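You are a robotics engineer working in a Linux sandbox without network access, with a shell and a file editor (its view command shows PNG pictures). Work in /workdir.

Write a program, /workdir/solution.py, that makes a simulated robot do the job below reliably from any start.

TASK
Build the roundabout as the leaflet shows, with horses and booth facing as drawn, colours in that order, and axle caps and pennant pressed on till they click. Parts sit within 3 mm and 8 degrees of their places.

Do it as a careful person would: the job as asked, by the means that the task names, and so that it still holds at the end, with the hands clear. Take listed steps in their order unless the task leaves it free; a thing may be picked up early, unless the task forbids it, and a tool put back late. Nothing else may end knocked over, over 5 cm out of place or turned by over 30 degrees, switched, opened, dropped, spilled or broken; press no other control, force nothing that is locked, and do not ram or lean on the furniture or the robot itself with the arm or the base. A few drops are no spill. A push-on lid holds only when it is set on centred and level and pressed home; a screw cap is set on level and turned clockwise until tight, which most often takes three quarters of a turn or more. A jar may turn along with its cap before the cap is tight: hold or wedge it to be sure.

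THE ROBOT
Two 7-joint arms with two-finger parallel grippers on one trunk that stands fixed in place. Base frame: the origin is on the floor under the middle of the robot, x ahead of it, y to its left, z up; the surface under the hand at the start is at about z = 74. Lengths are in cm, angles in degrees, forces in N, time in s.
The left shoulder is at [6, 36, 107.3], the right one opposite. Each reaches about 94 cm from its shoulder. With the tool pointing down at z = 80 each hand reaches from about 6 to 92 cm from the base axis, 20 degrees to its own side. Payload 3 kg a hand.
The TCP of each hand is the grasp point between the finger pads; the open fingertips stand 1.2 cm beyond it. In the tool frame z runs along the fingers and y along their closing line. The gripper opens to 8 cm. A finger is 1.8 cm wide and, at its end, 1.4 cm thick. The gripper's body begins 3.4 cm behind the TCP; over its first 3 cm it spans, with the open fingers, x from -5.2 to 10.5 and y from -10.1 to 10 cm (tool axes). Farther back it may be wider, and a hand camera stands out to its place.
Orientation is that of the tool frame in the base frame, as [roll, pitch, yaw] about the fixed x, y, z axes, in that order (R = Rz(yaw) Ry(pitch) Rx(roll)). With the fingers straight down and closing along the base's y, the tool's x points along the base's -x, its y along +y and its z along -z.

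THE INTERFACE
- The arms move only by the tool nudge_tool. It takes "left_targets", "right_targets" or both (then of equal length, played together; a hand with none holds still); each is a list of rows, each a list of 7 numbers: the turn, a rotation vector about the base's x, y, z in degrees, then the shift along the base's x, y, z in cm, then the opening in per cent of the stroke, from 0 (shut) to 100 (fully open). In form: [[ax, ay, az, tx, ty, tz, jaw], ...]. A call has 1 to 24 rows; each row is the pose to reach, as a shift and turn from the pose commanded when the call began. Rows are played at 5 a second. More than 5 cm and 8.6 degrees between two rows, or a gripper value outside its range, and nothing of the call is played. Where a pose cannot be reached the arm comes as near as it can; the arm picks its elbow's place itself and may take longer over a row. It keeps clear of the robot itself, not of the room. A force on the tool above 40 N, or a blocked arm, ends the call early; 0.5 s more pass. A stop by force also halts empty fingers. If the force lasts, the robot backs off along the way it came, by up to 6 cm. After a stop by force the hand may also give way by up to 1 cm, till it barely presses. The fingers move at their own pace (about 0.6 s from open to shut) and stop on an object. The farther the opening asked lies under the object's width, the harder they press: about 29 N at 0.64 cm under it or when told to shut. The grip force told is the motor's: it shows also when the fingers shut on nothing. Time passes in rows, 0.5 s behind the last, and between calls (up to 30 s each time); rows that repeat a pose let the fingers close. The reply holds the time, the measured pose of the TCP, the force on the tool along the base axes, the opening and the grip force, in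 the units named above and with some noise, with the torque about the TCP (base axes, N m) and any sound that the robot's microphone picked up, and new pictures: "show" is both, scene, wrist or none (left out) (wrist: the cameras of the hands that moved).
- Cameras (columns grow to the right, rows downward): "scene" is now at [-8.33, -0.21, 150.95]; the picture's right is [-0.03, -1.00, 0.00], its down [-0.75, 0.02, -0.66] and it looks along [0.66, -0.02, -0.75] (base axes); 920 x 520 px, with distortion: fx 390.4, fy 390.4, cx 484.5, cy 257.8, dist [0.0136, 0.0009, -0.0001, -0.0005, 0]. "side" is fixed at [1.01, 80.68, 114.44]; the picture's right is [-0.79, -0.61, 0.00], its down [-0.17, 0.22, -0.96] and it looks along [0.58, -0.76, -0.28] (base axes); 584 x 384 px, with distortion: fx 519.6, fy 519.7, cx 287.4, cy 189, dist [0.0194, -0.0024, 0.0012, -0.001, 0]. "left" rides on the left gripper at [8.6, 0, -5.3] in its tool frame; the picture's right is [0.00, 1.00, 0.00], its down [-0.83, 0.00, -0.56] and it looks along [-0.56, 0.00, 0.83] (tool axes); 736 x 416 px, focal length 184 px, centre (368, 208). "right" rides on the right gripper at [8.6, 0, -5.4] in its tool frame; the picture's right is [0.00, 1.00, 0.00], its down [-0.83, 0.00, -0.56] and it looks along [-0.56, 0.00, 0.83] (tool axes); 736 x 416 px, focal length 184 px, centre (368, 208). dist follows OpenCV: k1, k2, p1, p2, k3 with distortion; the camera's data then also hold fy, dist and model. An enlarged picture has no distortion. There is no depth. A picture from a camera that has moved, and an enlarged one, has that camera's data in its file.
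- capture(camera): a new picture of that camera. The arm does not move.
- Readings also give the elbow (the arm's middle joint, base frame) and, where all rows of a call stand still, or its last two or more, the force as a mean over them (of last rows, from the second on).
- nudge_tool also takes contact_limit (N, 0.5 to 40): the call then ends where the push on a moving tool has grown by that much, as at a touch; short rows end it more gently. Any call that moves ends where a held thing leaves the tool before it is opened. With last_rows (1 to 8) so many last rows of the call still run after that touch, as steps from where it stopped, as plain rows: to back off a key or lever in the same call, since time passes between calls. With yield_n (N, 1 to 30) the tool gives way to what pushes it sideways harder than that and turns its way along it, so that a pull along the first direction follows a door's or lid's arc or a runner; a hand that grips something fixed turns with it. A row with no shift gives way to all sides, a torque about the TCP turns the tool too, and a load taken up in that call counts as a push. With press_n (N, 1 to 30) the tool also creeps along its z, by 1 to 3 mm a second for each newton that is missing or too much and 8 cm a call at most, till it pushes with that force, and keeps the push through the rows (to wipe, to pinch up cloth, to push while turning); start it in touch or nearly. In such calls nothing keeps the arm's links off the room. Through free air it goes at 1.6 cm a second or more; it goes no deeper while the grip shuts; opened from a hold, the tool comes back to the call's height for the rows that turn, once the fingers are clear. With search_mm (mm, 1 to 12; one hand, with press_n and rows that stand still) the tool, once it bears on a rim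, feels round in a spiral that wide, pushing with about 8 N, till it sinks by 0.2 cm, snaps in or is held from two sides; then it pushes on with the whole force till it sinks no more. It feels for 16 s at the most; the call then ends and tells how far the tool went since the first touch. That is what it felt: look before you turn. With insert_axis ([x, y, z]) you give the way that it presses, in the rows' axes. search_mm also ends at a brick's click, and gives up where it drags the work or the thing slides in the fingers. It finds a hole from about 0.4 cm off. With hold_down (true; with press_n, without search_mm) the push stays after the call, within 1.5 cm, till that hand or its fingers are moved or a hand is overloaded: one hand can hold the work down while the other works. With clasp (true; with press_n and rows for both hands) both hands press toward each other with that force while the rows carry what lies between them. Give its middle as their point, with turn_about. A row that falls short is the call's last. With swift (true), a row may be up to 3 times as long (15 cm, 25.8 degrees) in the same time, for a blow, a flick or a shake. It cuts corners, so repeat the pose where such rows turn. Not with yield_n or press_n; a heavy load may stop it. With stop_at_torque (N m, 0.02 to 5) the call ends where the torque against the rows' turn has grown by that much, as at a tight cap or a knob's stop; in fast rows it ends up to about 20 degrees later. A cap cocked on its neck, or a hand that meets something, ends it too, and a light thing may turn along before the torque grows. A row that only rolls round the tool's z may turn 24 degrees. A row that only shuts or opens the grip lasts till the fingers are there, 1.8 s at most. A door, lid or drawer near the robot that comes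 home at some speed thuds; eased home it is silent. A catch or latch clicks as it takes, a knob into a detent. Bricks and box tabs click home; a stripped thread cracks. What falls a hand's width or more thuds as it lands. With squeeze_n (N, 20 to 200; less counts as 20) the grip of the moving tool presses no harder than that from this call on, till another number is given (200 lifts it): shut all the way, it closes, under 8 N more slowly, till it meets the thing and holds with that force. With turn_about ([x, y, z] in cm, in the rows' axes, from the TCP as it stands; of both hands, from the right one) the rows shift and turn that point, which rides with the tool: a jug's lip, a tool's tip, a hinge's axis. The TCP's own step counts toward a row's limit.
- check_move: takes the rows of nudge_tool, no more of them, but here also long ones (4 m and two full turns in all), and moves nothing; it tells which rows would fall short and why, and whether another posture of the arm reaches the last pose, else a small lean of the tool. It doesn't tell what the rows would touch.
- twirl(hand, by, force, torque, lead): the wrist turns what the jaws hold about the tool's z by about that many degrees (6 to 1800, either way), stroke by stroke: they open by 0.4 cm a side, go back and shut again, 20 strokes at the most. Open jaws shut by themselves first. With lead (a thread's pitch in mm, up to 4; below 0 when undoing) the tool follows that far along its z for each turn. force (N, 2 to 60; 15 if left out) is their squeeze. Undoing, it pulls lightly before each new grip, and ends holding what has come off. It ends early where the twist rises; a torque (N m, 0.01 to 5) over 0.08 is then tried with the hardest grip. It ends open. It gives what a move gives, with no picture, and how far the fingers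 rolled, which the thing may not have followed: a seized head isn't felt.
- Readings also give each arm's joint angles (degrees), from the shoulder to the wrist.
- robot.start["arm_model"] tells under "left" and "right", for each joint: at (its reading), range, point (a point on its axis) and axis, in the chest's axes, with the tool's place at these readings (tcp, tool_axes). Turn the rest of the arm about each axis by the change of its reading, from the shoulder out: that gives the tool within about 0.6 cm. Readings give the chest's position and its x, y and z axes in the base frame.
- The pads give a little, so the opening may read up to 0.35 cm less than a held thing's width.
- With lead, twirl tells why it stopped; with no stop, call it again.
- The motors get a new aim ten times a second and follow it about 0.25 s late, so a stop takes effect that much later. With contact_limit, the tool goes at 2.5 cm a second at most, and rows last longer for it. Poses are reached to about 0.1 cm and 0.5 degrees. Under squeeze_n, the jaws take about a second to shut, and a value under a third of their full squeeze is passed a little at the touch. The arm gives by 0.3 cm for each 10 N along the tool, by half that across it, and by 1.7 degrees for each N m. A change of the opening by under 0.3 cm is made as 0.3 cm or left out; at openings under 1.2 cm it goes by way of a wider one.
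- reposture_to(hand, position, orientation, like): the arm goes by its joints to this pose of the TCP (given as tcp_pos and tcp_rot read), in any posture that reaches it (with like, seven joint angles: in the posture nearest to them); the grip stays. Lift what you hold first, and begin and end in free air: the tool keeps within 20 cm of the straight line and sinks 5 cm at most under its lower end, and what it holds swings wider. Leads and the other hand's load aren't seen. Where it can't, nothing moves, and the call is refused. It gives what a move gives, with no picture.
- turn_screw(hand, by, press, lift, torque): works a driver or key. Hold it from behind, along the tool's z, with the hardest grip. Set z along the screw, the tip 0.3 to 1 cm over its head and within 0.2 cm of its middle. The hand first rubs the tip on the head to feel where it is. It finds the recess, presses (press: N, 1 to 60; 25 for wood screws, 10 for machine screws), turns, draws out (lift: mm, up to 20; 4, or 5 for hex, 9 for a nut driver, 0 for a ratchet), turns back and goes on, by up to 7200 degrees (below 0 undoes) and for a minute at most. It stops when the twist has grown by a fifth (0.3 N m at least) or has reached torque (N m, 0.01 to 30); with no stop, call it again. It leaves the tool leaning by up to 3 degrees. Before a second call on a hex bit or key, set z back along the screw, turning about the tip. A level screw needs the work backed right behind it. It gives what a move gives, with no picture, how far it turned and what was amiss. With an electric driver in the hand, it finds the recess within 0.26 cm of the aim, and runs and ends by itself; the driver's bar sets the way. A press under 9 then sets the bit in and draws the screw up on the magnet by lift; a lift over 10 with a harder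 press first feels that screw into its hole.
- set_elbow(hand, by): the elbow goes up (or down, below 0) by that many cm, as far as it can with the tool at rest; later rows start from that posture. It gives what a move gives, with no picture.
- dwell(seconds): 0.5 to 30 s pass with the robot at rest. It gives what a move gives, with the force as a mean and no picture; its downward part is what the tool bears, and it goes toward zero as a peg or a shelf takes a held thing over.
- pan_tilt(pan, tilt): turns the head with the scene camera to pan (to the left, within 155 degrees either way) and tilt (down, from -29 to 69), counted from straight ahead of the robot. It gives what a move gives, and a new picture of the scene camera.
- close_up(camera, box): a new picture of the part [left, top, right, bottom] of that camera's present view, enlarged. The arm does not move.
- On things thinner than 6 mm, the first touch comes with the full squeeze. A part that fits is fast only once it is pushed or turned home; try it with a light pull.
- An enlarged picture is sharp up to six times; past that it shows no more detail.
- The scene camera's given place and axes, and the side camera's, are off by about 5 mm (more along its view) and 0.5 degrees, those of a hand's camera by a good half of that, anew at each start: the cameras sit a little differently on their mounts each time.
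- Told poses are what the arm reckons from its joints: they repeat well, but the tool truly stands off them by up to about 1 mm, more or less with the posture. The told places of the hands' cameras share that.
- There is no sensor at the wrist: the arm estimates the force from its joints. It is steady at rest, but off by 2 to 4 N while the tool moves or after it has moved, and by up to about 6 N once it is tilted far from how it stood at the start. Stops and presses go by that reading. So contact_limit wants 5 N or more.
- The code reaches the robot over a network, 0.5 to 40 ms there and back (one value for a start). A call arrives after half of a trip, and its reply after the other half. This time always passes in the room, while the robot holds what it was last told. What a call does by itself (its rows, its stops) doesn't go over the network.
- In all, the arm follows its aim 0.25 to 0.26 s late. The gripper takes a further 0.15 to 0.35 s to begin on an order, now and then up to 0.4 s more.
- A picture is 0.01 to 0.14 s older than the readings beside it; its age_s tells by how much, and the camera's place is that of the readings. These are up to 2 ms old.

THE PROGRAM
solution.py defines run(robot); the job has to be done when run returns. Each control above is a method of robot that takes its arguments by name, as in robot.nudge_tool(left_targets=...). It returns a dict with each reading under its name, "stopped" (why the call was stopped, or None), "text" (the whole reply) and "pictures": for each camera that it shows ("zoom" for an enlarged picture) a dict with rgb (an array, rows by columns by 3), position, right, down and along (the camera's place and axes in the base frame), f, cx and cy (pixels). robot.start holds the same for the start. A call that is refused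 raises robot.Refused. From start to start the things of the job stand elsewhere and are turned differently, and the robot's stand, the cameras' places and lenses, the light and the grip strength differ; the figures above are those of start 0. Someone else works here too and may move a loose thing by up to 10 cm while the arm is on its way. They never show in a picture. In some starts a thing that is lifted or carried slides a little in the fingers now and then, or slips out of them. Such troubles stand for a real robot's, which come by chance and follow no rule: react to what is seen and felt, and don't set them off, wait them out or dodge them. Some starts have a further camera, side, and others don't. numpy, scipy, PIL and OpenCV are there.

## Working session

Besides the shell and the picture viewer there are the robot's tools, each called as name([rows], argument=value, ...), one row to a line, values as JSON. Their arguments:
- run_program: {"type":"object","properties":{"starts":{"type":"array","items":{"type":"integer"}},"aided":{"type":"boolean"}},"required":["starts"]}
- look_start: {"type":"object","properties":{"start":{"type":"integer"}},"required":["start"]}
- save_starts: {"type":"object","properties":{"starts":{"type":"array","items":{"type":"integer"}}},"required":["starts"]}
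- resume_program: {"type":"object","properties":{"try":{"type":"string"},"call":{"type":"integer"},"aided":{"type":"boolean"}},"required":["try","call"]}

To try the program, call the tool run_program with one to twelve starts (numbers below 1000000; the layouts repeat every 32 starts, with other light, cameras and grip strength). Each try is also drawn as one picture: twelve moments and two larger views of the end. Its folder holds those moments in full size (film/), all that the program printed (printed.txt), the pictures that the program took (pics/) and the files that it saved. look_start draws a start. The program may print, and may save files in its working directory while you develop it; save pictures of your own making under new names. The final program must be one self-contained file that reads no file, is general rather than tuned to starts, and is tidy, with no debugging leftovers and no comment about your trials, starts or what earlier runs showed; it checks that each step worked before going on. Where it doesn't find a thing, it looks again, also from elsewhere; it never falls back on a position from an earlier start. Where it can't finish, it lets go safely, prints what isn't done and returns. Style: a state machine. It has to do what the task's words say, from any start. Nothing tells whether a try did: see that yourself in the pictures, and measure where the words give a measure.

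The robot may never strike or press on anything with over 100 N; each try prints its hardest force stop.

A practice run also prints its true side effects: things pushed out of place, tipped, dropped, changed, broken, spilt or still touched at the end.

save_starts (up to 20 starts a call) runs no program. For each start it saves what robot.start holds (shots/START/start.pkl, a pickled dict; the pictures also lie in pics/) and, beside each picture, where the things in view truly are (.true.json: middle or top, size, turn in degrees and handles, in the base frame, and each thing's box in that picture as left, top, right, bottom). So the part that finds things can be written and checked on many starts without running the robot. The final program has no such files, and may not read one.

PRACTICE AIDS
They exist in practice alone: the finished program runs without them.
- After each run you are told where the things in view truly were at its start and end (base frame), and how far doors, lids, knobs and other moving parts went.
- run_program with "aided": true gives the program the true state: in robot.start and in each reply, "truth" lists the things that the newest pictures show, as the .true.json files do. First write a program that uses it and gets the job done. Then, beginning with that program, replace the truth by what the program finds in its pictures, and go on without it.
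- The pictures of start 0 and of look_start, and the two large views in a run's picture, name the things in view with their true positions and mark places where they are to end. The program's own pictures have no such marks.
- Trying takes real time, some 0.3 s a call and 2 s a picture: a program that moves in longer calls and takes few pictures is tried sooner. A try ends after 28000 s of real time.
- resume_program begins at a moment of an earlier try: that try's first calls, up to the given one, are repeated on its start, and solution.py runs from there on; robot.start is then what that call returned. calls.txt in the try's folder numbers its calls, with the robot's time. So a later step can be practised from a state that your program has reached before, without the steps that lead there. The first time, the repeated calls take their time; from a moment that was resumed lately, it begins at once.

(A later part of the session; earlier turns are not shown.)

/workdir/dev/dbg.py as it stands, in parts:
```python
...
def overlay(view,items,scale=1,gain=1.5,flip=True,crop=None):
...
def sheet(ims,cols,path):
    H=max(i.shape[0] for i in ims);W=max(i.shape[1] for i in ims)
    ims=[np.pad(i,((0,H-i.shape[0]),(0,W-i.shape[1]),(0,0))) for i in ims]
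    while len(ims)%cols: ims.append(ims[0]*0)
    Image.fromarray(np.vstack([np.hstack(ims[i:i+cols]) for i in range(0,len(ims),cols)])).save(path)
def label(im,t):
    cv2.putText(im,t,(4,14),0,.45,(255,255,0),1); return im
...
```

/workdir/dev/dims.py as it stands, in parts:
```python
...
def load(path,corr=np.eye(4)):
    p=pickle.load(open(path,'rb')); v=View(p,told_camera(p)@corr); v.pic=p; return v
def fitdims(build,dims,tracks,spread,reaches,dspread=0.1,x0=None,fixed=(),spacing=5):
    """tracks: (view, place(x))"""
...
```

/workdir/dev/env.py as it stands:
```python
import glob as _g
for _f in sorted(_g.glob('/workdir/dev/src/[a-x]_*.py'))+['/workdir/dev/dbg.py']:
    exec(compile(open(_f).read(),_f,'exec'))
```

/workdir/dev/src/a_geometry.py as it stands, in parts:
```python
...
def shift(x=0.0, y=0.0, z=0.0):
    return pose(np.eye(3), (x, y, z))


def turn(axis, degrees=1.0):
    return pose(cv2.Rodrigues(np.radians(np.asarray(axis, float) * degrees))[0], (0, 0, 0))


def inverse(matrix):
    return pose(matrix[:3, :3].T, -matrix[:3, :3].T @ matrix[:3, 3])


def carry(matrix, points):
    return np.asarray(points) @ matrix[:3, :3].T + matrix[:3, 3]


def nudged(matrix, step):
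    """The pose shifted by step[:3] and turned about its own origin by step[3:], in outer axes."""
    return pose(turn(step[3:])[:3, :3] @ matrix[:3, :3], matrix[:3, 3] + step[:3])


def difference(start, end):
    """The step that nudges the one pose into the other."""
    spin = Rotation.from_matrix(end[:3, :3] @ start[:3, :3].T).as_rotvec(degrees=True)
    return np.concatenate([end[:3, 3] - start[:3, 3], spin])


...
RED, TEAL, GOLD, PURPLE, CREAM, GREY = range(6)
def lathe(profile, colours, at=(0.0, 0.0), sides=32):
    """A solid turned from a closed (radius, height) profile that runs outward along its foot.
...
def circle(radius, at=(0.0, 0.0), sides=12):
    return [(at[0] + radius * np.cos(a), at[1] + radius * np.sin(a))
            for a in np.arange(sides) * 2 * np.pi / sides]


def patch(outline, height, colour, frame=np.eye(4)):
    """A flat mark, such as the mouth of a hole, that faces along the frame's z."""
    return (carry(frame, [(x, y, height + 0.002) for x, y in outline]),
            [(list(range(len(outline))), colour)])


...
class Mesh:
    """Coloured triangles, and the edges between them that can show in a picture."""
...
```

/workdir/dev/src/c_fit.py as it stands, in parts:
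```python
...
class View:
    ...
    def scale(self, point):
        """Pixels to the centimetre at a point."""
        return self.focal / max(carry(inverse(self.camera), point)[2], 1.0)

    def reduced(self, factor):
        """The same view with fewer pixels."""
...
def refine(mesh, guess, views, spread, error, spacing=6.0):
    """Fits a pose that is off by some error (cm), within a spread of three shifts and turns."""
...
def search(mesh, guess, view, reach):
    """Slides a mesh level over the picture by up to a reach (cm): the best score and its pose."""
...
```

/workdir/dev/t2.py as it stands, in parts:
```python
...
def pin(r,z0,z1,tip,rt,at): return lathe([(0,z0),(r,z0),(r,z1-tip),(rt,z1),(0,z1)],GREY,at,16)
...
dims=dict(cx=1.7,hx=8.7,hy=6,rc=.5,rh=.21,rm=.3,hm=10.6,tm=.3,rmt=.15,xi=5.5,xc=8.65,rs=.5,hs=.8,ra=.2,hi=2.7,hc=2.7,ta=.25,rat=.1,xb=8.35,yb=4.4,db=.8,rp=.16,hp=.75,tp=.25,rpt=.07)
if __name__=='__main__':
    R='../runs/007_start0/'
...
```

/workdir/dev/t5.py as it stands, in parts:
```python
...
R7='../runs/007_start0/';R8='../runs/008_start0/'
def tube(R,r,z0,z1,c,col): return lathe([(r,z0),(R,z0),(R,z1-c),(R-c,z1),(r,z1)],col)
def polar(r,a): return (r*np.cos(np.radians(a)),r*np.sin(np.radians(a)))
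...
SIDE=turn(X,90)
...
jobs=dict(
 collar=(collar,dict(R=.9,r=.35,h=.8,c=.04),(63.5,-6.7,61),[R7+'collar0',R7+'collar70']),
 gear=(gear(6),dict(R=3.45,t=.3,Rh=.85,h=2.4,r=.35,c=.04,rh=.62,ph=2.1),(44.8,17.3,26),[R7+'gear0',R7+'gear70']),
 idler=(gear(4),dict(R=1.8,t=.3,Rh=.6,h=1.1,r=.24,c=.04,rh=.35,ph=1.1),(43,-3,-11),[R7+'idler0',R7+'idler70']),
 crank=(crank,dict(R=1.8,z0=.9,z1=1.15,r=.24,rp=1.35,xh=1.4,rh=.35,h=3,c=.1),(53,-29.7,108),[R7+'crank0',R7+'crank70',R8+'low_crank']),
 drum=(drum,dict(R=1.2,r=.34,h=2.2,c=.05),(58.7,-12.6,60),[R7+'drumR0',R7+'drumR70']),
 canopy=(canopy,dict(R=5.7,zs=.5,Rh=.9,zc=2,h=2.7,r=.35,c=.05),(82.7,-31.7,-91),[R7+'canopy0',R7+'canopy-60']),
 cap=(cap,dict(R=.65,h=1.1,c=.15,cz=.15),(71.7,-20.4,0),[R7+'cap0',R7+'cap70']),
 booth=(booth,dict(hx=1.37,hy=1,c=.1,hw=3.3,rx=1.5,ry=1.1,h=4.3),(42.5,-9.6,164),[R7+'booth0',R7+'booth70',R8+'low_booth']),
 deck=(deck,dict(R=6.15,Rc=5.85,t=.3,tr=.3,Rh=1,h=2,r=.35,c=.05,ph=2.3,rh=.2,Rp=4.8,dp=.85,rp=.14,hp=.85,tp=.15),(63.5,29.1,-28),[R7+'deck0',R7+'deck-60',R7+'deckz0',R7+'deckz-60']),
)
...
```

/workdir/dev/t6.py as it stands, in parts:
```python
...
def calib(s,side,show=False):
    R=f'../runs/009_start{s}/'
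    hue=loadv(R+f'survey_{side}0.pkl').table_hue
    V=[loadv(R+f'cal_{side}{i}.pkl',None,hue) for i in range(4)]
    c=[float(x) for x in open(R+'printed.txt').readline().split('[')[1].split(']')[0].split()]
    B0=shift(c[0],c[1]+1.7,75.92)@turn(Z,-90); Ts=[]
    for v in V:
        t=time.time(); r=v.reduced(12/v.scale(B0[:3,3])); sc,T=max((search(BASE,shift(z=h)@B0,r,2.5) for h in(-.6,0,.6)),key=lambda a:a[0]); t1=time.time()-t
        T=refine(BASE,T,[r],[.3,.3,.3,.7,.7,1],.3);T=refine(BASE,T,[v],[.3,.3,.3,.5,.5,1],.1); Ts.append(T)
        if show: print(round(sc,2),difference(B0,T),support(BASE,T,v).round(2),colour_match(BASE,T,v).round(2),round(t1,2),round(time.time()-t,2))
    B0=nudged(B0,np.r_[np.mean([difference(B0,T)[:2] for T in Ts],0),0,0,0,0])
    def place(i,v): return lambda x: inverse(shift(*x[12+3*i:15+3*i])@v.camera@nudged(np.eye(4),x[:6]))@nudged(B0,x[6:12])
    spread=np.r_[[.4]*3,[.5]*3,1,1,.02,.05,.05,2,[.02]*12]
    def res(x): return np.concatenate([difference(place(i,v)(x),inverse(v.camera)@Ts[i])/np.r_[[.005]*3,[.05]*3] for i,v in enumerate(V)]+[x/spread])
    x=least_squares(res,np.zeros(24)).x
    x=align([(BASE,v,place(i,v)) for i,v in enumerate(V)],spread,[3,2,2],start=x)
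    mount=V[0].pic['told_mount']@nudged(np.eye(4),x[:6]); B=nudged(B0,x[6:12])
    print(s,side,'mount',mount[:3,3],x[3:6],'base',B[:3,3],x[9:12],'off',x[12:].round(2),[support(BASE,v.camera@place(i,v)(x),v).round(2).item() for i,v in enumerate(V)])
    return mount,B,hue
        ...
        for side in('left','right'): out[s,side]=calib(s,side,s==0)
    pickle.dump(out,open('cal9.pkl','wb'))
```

View /workdir/dev/s1.png

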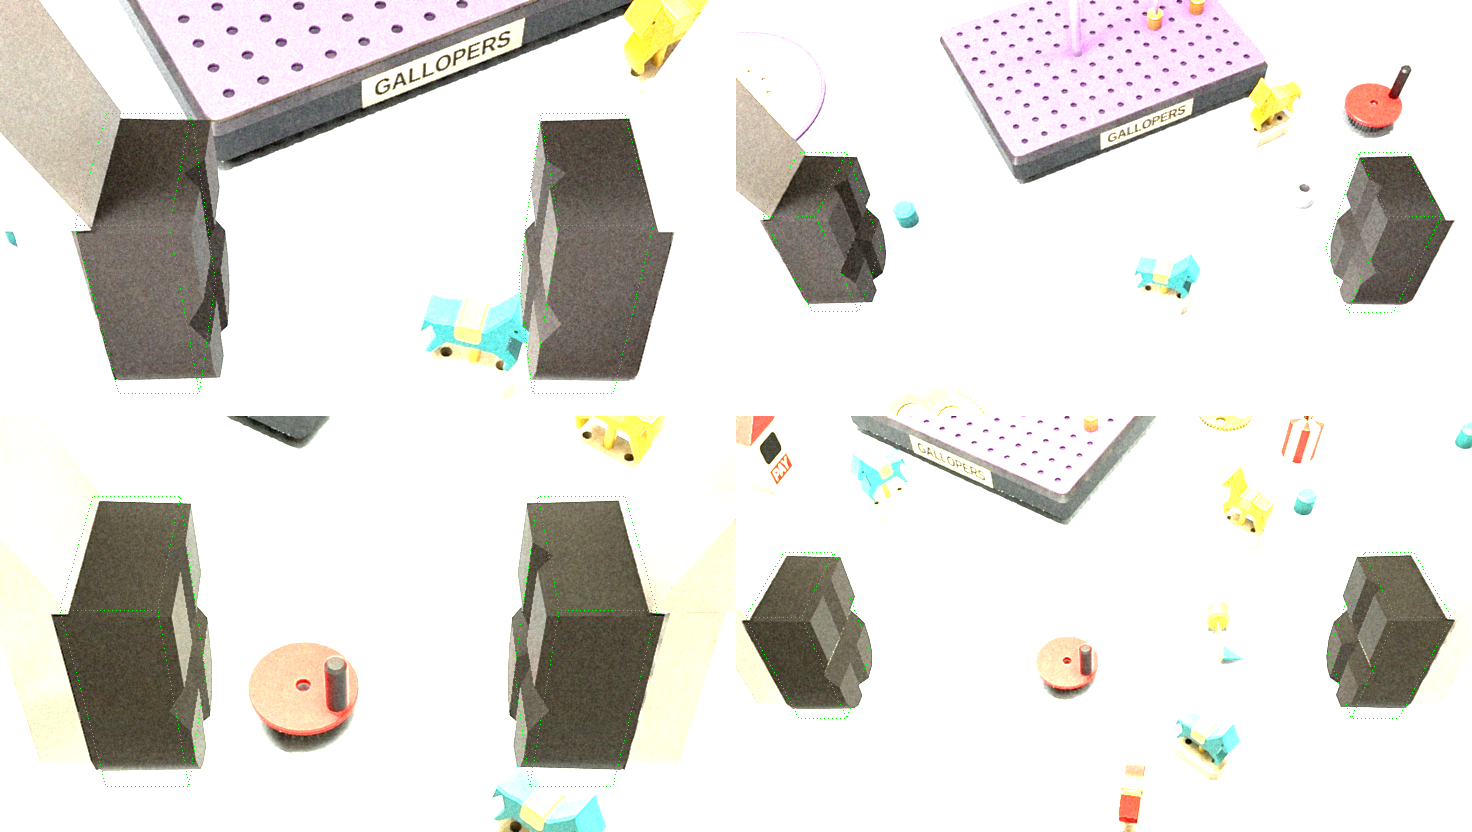

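```bash
cd /workdir/dev; cat > t8.py <<'EOF'
from dims import *
import t2
from t5 import collar,gear,crank,drum,canopy,cap,booth,tube,polar,SIDE,R7,R8
cal=pickle.load(open('cal9.pkl','rb'))
CC={}
for side in('left','right'):
    tm=pickle.load(open(f'../runs/009_start0/cal_{side}0.pkl','rb'))['told_mount']; CC[side]=inverse(tm)@cal[0,side][0]
def ld(f,side='right'):
    v=load(f+'.pkl',CC[side]); v.table_hue=cal[0,side][2]; return v
def deck(R,Rc,t,Rh,h,r,c,ph,rh,Rp,dp,rp,hp,tp):
    S=[lathe([(Rh,0),(R,0),(R,t),(Rc,t),(Rh,t)],[PURPLE,PURPLE,PURPLE,CREAM,CREAM],sides=64),tube(Rh,r,0,h,c,GOLD)]
    S+=[patch(circle(rh,polar(ph,30*k)),t,GREY) for k in range(12)]
    S+=[t2.pin(rp,t,hp,tp,rp/2,carry(turn(Z,60*k+30),[Rp,s*dp,0])[:2]) for k in range(6) for s in(-1,1)]
    return Mesh(*S)
jobs=dict(
 collar=(collar,dict(R=.9,r=.35,h=.8,c=.04),(63.5,-6.7,61),[R7+'collar0',R7+'collar70']),
 gear=(gear(6),dict(R=3.5,t=.25,Rh=.9,h=2.4,r=.35,c=.04,rh=.71,ph=2.16),(44.8,17.3,26),[R7+'gear0',R7+'gear70']),
 idler=(gear(4),dict(R=1.83,t=.25,Rh=.635,h=1.1,r=.24,c=.04,rh=.37,ph=1.14),(43,-3,-11),[R7+'idler0',R7+'idler70']),
 crank=(crank,dict(R=1.8,z0=.85,z1=1.1,r=.24,rp=1.3,xh=1.34,rh=.35,h=3,c=.1),(53,-29.7,108),[R7+'crank0',R7+'crank70',R8+'low_crank']),
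 drum=(drum,dict(R=1.2,r=.34,h=2.2,c=.05),(58.7,-12.6,60),[R7+'drumR0',R7+'drumR70']),
 canopy=(canopy,dict(R=5.7,zs=.55,Rh=.9,zc=1.85,h=2.7,r=.35,c=.05),(82.7,-31.7,-91),[R7+'canopy0',R7+'canopy-60']),
 cap=(cap,dict(R=.65,h=1.1,c=.15,cz=.15),(71.7,-20.4,0),[R7+'cap0',R7+'cap70']),
 booth=(booth,dict(hx=1.38,hy=.98,c=.1,hw=3.3,rx=1.5,ry=1.1,h=4.3),(42.5,-9.6,164),[R7+'booth0',R7+'booth70',R8+'low_booth']),
 deck=(deck,dict(R=6.15,Rc=5.85,t=.3,Rh=1.05,h=2,r=.35,c=.05,ph=2.45,rh=.21,Rp=4.6,dp=.88,rp=.13,hp=.85,tp=.15),(63.5,29.1,-28),[R7+'deck0',R7+'deck-60',R7+'deckz0',R7+'deckz-60']),
)
def job(n,b,d,xyy,files,fixed=(),T0=None,sp=None):
    x,y,yaw=xyy; V=[ld(f,'left' if n=='deck' else 'right') for f in files]; m=b(**d)
    if T0 is None: T0=shift(x,y,74)@turn(Z,yaw)
    k=len(V); x0=np.zeros(6+3*k)
    Ts=[refine(m,search(m,T0,v.reduced(20/v.scale(T0[:3,3])),.6)[1],[v],[.1,.1,.02,0,0,2],.06) for v in V]
    T0=Ts[0]
    for i,T in enumerate(Ts): x0[6+3*i:9+3*i]=-difference(T0,T)[:3]
    def place(i,v): return lambda x: inverse(shift(*x[6+3*i:9+3*i])@v.camera)@nudged(T0,x[:6])
    spread=np.r_[sp or [.15,.15,.03,0,0,2],[.02]*(3*k)]
    print(n,end=': ')
    d,xx=fitdims(b,d,[(v,place(i,v)) for i,v in enumerate(V)],spread,[6,5,4,3,3,2,2],dspread=.06,x0=x0,fixed=fixed)
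    print('   ',nudged(T0,xx[:6])[:3,3],xx[6:])
    return [label(overlay(v,[(b(**d),v.camera@place(i,v)(xx))],crop=480,gain=1.8),n) for i,v in enumerate(V)]
if __name__=='__main__':
  ims=[]
  for n in sys.argv[1:]: ims+=job(n,*jobs[n])
  sheet(ims,4,'s1.png')
EOF
python t8.py collar gear idler crank drum cap
```

```text
collar: R=0.909(±0.003), r=0.347(±0.004), h=0.747(±0.009), c=0.045(±0.003)  rms 0.26
    [63.471 -6.711 73.937] [ 0.008 -0.035  0.007 -0.01   0.035  0.02 ]
gear: R=3.534(±0.008), t=0.179(±0.019), Rh=0.904(±0.003), h=2.329(±0.018), r=0.344(±0.006), c=0.046(±0.005), rh=0.714(±0.003), ph=2.165(±0.005)  rms 0.32
    [44.745 17.355 73.936] [ 0.003 -0.033  0.003 -0.004  0.034  0.021]
idler: R=1.818(±0.004), t=0.227(±0.011), Rh=0.652(±0.003), h=1.069(±0.011), r=0.240(±0.005), c=0.046(±0.004), rh=0.373(±0.002), ph=1.138(±0.004)  rms 0.32
    [42.96  -2.996 73.942] [ 0.005 -0.033  0.003 -0.006  0.033  0.021]
crank: R=1.794(±0.004), z0=0.846(±0.018), z1=1.005(±0.018), r=0.247(±0.005), rp=1.258(±0.019), xh=1.345(±0.004), rh=0.345(±0.003), h=2.908(±0.018), c=0.096(±0.005)  rms 0.34
    [ 53.017 -29.666  73.968] [ 0.004 -0.017  0.01  -0.006  0.038  0.022  0.    -0.022 -0.02 ]
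drum: R=1.203(±0.003), r=0.328(±0.004), h=2.135(±0.009), c=0.051(±0.003)  rms 0.4
    [ 58.673 -12.594  73.956] [-0.001 -0.023  0.005 -0.     0.024  0.011]
cap: R=0.649(±0.003), h=1.058(±0.012), c=0.143(±0.005), cz=0.173(±0.010)  rms 0.27
    [ 71.703 -20.401  73.963] [ 0.004 -0.021  0.004 -0.005  0.021  0.012]
```

View /workdir/dev/s1.png

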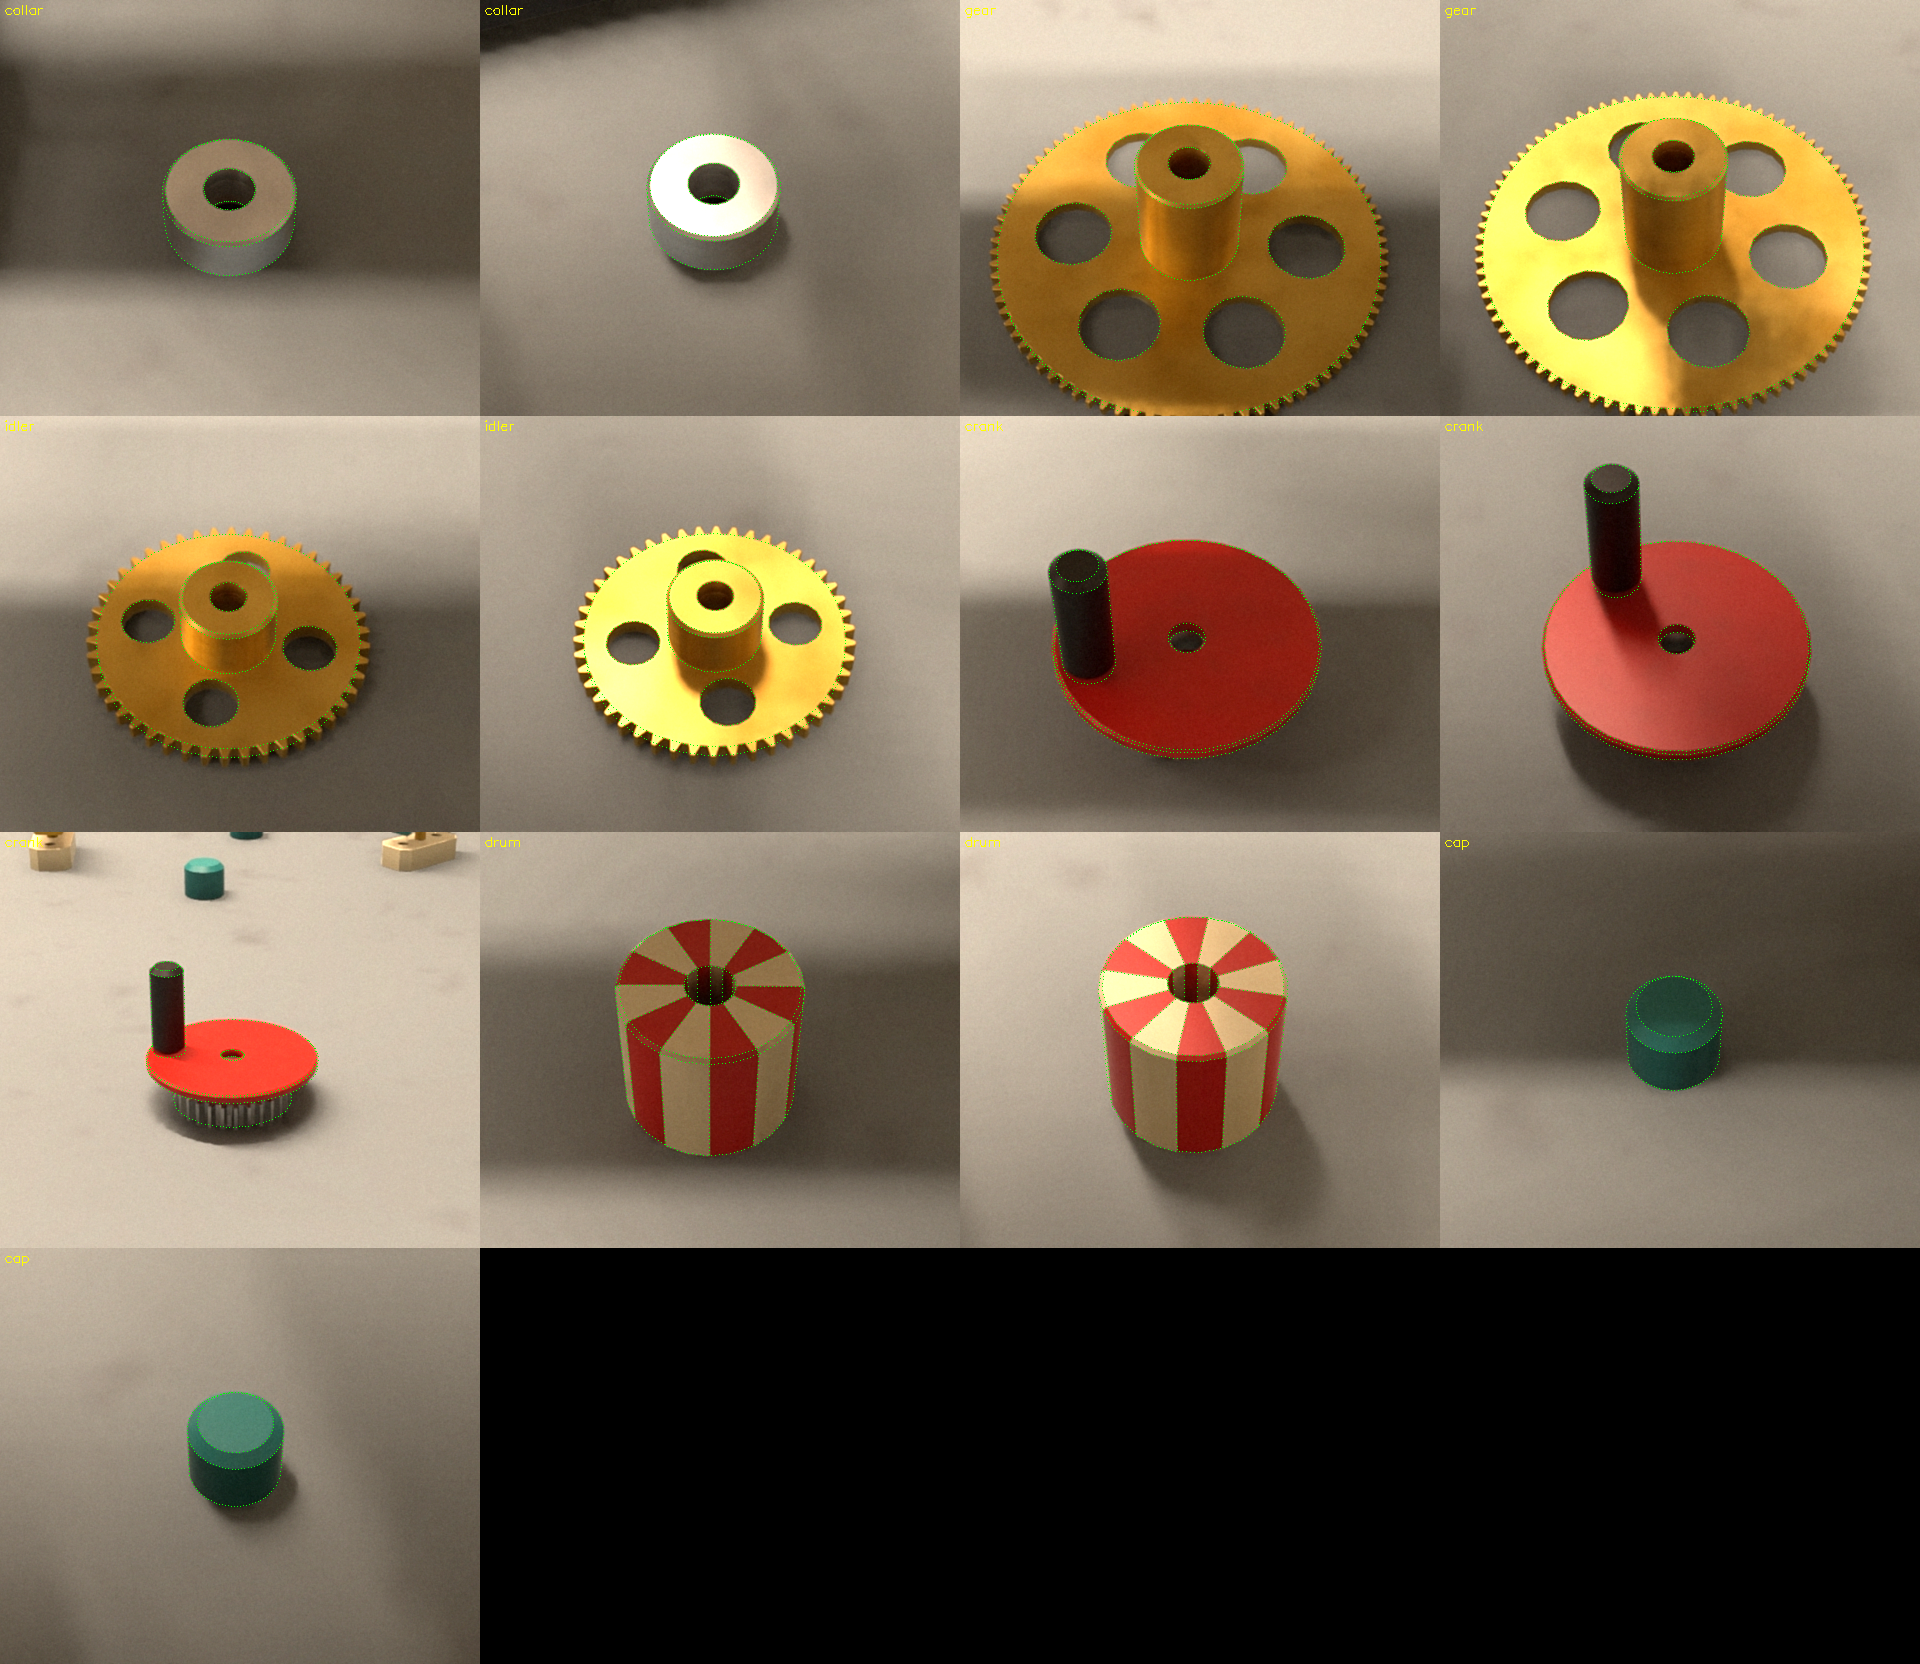

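```bash
cd /workdir/dev; sed -i 's/75.92/76.0/' t6.py; python t6.py | grep mount | cut -c1-110; python t8.py canopy deck booth
```

```text
0 left mount [ 8.841  0.004 -6.156] [-0.108 -0.304  0.038] base [64.837  7.984 75.998] [0.002 0.006 0.04 ] off
0 right mount [ 9.039  0.015 -5.717] [-0.202 -0.395 -0.151] base [64.693  8.047 75.999] [0.    0.009 0.032] of
1 left mount [ 8.684 -0.116 -5.627] [-0.343  0.081 -0.146] base [64.659  7.957 76.   ] [0.008 0.02  0.074] off
1 right mount [ 9.03  -0.058 -5.545] [-0.037  0.201  0.072] base [64.63   8.093 76.   ] [0.001 0.019 0.148] of
2 left mount [ 8.916  0.104 -5.471] [-0.15   0.054 -0.443] base [69.601  2.986 76.   ] [ 0.014  0.009 -0.001] 
2 right mount [ 8.662 -0.12  -5.459] [-0.093 -0.007 -0.201] base [69.669  3.09  76.   ] [-0.005  0.012  0.251]
18 left mount [ 8.795 -0.189 -5.473] [-0.075 -0.05  -0.072] base [74.693  7.851 76.   ] [ 0.     0.021 -0.05 ]
18 right mount [ 8.464 -0.047 -5.292] [-0.043  0.007  0.022] base [74.734  7.99  76.   ] [-0.01   0.011  0.064
canopy: R=5.720(±0.014), zs=0.568(±0.026), Rh=0.912(±0.006), zc=1.789(±0.024), h=2.612(±0.024), r=0.341(±0.018), c=0.004(±0.008)  rms 0.41
    [ 82.733 -31.653  73.976] [ 0.016  0.005  0.004 -0.017 -0.006  0.006]
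deck: R=6.217(±0.011), Rc=5.894(±0.011), t=0.214(±0.028), Rh=1.099(±0.003), h=2.000(±0.026), r=0.350(±0.004), c=0.042(±0.003), ph=2.538(±0.005), rh=0.222(±0.002), Rp=4.596(±0.008), dp=0.899(±0.003), rp=0.150(±0.002), hp=0.908(±0.028), tp=0.141(±0.015)  rms 0.19
    [63.65  29.052 74.015] [ 0.004  0.009  0.014 -0.002 -0.007 -0.005  0.002  0.007  0.011 -0.005 -0.008 -0.017]
booth: hx=1.403(±0.003), hy=1.002(±0.003), c=0.099(±0.004), hw=3.179(±0.007), rx=1.504(±0.003), ry=1.100(±0.003), h=4.264(±0.008)  rms 0.27
    [42.503 -9.58  73.96 ] [ 0.033 -0.014  0.015  0.003  0.02   0.023 -0.04  -0.005 -0.02 ]
```

View /workdir/dev/s1.png

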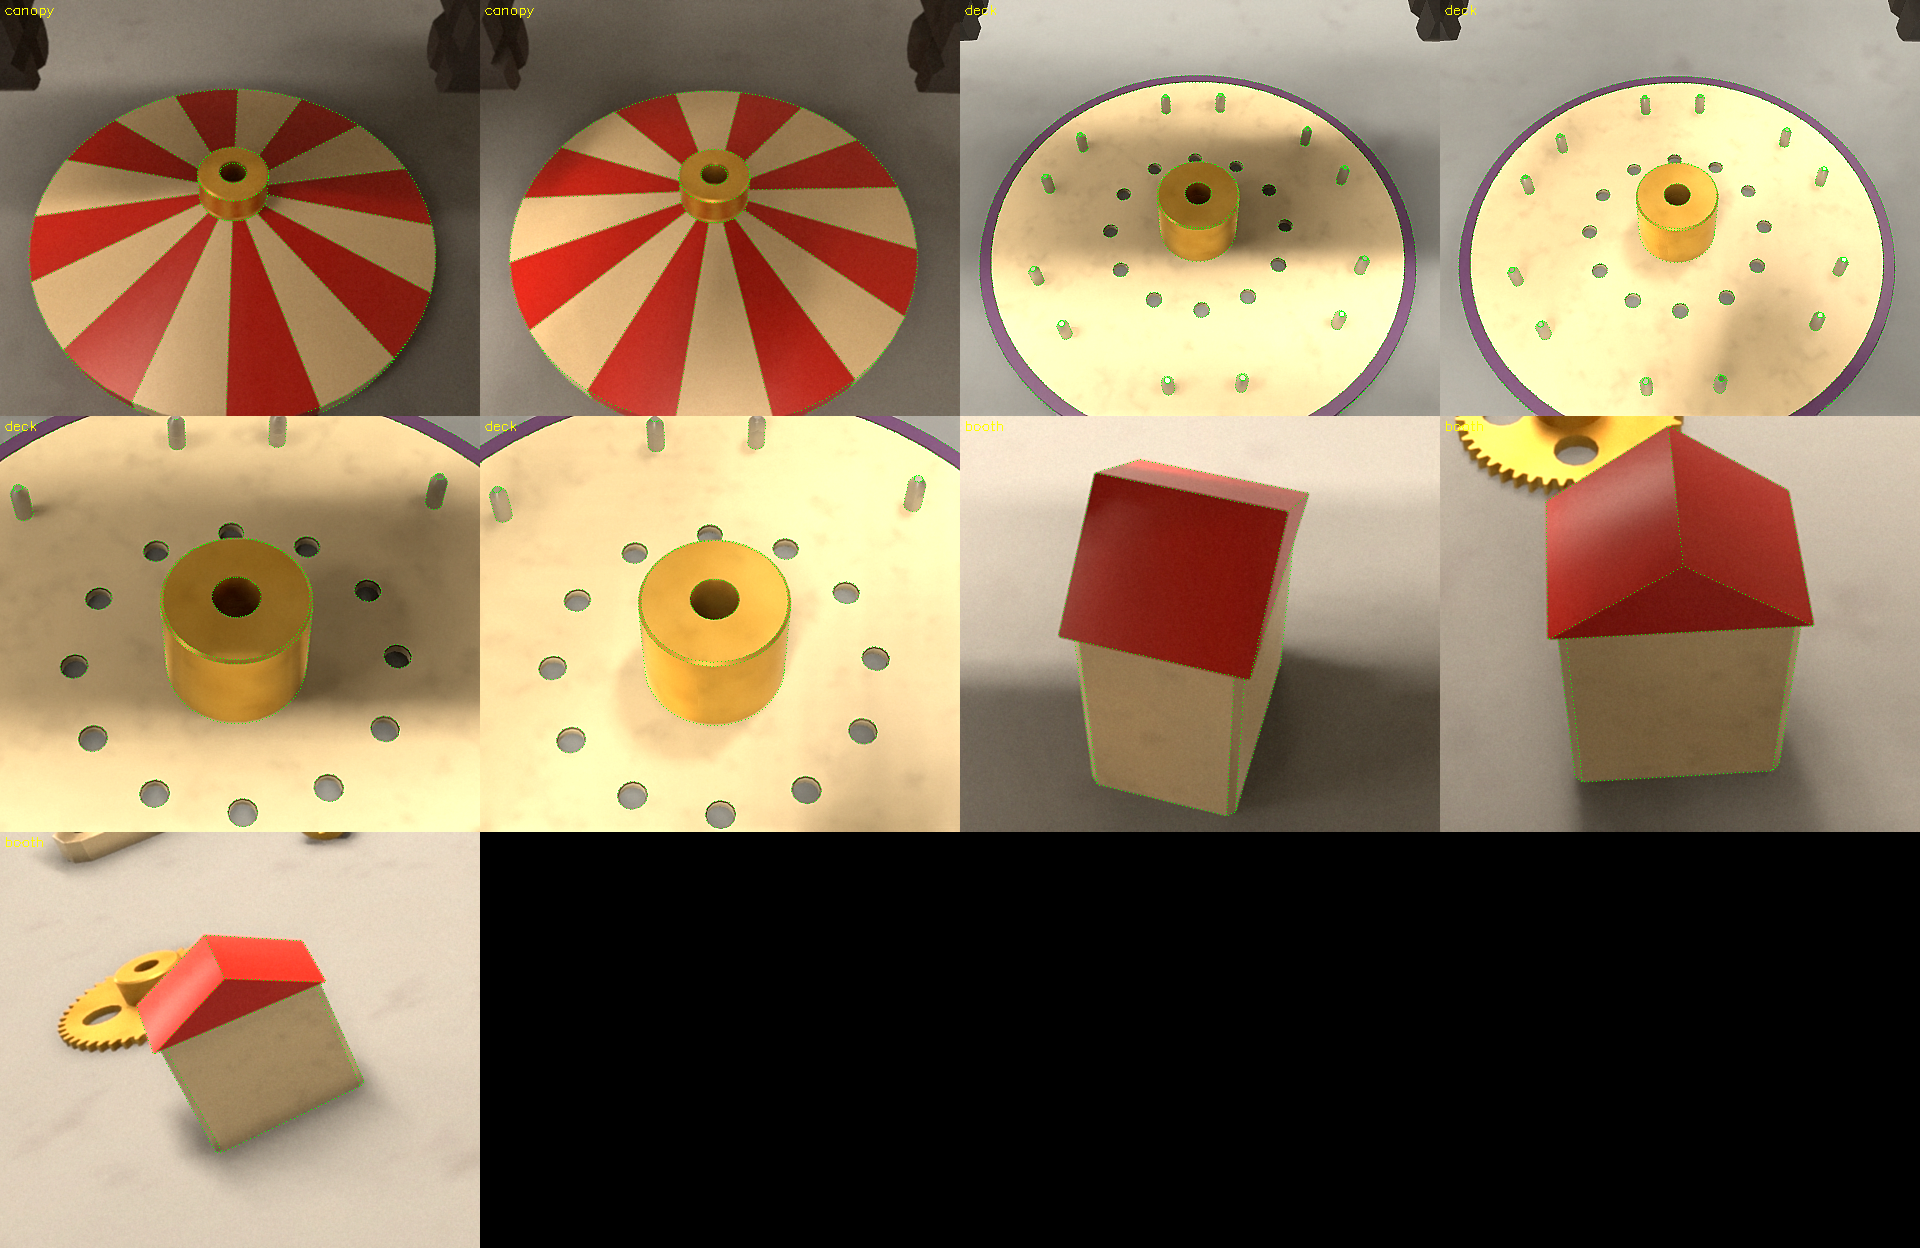

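```bash
cd /workdir/dev; ls ../runs/007_start0 ../runs/008_start0 | tr '\n' ' '; python - <<'EOF'
import json
for t in json.load(open('/workdir/shots/0/pics/000_scene.true.json')) if False else []: pass
import glob
f=sorted(glob.glob('/workdir/shots/0/**/*scene*.true.json',recursive=True))[0]
d=json.load(open(f)); 
for t in (d if isinstance(d,list) else d.get('things',d)): print(t)
EOF
cat > v1.py <<'EOF'
from t8 import *
ims=[]
for f in [R7+'horseT0',R7+'horseT70',R7+'horseY0',R7+'horseY70',R8+'low_horseR',R7+'pennant0',R7+'pennant70']:
    v=ld(f); ims.append(overlay(v,[],gain=1.8,crop=440,scale=1))
sheet(ims,4,'s1.png')
EOF
python v1.py
```

```text
../runs/007_start0: base0.pkl base0.png base1.pkl base1.png base2.pkl base2.png base3.pkl base3.png base4.pkl base4.png basez0.pkl basez0.png basez1.pkl basez1.png basez2.pkl basez2.png basez3.pkl basez3.png basez4.pkl basez4.png booth0.pkl booth0.png booth70.pkl booth70.png calls.txt canopy-60.pkl canopy-60.png canopy0.pkl canopy0.png cap0.pkl cap0.png cap70.pkl cap70.png collar0.pkl collar0.png collar70.pkl collar70.png crank0.pkl crank0.png crank70.pkl crank70.png deck-60.pkl deck-60.png deck0.pkl deck0.png deckz-60.pkl deckz-60.png deckz0.pkl deckz0.png drumP0.pkl drumP0.png drumP70.pkl drumP70.png drumR0.pkl drumR0.png drumR70.pkl drumR70.png film film.png gear0.pkl gear0.png gear70.pkl gear70.png horseT0.pkl horseT0.png horseT70.pkl horseT70.png horseY0.pkl horseY0.png horseY70.pkl horseY70.png idler0.pkl idler0.png idler70.pkl idler70.png mast0.pkl mast0.png mast1.pkl mast1.png mast2.pkl mast2.png mast3.pkl mast3.png mast4.pkl mast4.png pennant0.pkl pennant0.png pennant70.pkl pennant70.png pics printed.txt solution.py  ../runs/008_start0: calls.txt film film.png hand0.pkl hand0.png hand1.pkl hand1.png hand2.pkl hand2.png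 hand3.pkl hand3.png handz0.pkl handz0.png handz1.pkl handz1.png handz2.pkl handz2.png handz3.pkl handz3.png low_base.pkl low_base.png low_booth.pkl low_booth.png low_booth2.pkl low_booth2.png low_canopy.pkl low_canopy.png low_crank.pkl low_crank.png low_horseR.pkl low_horseR.png low_pennant.pkl low_pennant.png own0.pkl own0.png own1.pkl own1.png own2.pkl own2.png own3.pkl own3.png pics printed.txt solution.py {'name': 'thrust collar', 'centre': [63.5, -6.7, 74.4], 'size': [1.8, 1.8, 0.8], 'yaw': 61.0, 'tilt': 0, 'foot_top_z': [74.0, 74.8], 'box': [497, 248, 503, 255]}
{'name': 'large gear', 'centre': [44.8, 17.3, 75.2], 'size': [7.0, 7.0, 2.4], 'yaw': 26.0, 'tilt': 0, 'foot_top_z': [74.0, 76.4], 'box': [387, 300, 419, 326]}
{'name': 'idler gear', 'centre': [43.0, -3.0, 74.5], 'size': [3.7, 3.7, 1.1], 'yaw': -11.0, 'tilt': 0, 'foot_top_z': [74.0, 75.1], 'box': [481, 309, 498, 324]}
{'name': 'red crank wheel', 'centre': [53.0, -29.7, 75.5], 'size': [3.6, 3.6, 3.0], 'yaw': 108.0, 'tilt': 0, 'foot_top_z': [74.0, 77.0], 'box': [588, 272, 602, 283]}
{'name': 'pay booth', 'centre': [42.5, -9.6, 76.1], 'size': [3.0, 2.2, 4.3], 'yaw': 164.0, 'tilt': 0, 'foot_top_z': [74.0, 78.3], 'box': [513, 304, 525, 323]}
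{'name': 'roundabout deck', 'centre': [63.5, 29.1, 75.0], 'size': [12.3, 12.3, 2.0], 'yaw': -28.0, 'tilt': 0, 'foot_top_z': [74.0, 76.0], 'box': [342, 239, 390, 273]}
{'name': 'red horse', 'centre': [54.1, 9.0, 75.9], 'size': [3.3, 1.4, 3.9], 'yaw': 98.0, 'tilt': 0, 'foot_top_z': [74.0, 77.9], 'box': [433, 270, 447, 283]}
{'name': 'teal horse', 'centre': [71.7, -27.3, 75.9], 'size': [3.3, 1.4, 3.9], 'yaw': 158.0, 'tilt': 0, 'foot_top_z': [74.0, 77.9], 'box': [568, 217, 575, 232]}
{'name': 'yellow horse', 'centre': [75.5, -5.9, 75.9], 'size': [3.3, 1.4, 3.9], 'yaw': -77.0, 'tilt': 0, 'foot_top_z': [74.0, 77.9], 'box': [489, 210, 501, 224]}
{'name': 'red horse', 'centre': [80.2, -7.5, 75.9], 'size': [3.3, 1.4, 3.9], 'yaw': -162.0, 'tilt': 0, 'foot_top_z': [74.0, 77.9], 'box': [496, 200, 503, 214]}
{'name': 'teal horse', 'centre': [46.4, 7.1, 75.9], 'size': [3.3, 1.4, 3.9], 'yaw': 178.0, 'tilt': 0, 'foot_top_z': [74.0, 77.9], 'box': [443, 293, 450, 311]}
{'name': 'yellow horse', 'centre': [65.7, -15.8, 75.9], 'size': [3.3, 1.4, 3.9], 'yaw': -148.0, 'tilt': 0, 'foot_top_z': [74.0, 77.9], 'box': [528, 234, 539, 249]}
{'name': 'purple striped drum', 'centre': [50.5, -17.8, 75.1], 'size': [2.4, 2.4, 2.2], 'yaw': 42.0, 'tilt': 0, 'foot_top_z': [74.0, 76.2], 'box': [543, 280, 555, 293]}
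{'name': 'red striped drum', 'centre': [58.7, -12.6, 75.1], 'size': [2.4, 2.4, 2.2], 'yaw': 60.0, 'tilt': 0, 'foot_top_z': [74.0, 76.2], 'box': [519, 256, 529, 269]}
{'name': 'striped canopy', 'centre': [82.7, -31.7, 75.3], 'size': [11.4, 11.4, 2.7], 'yaw': -91.0, 'tilt': 0, 'foot_top_z': [74.0, 76.7], 'box': [560, 190, 598, 216]}
{'name': 'axle cap', 'centre': [71.7, -20.4, 74.5], 'size': [1.3, 1.3, 1.1], 'yaw': 88.0, 'tilt': 0, 'foot_top_z': [74.0, 75.1], 'box': [545, 226, 550, 231]}
```

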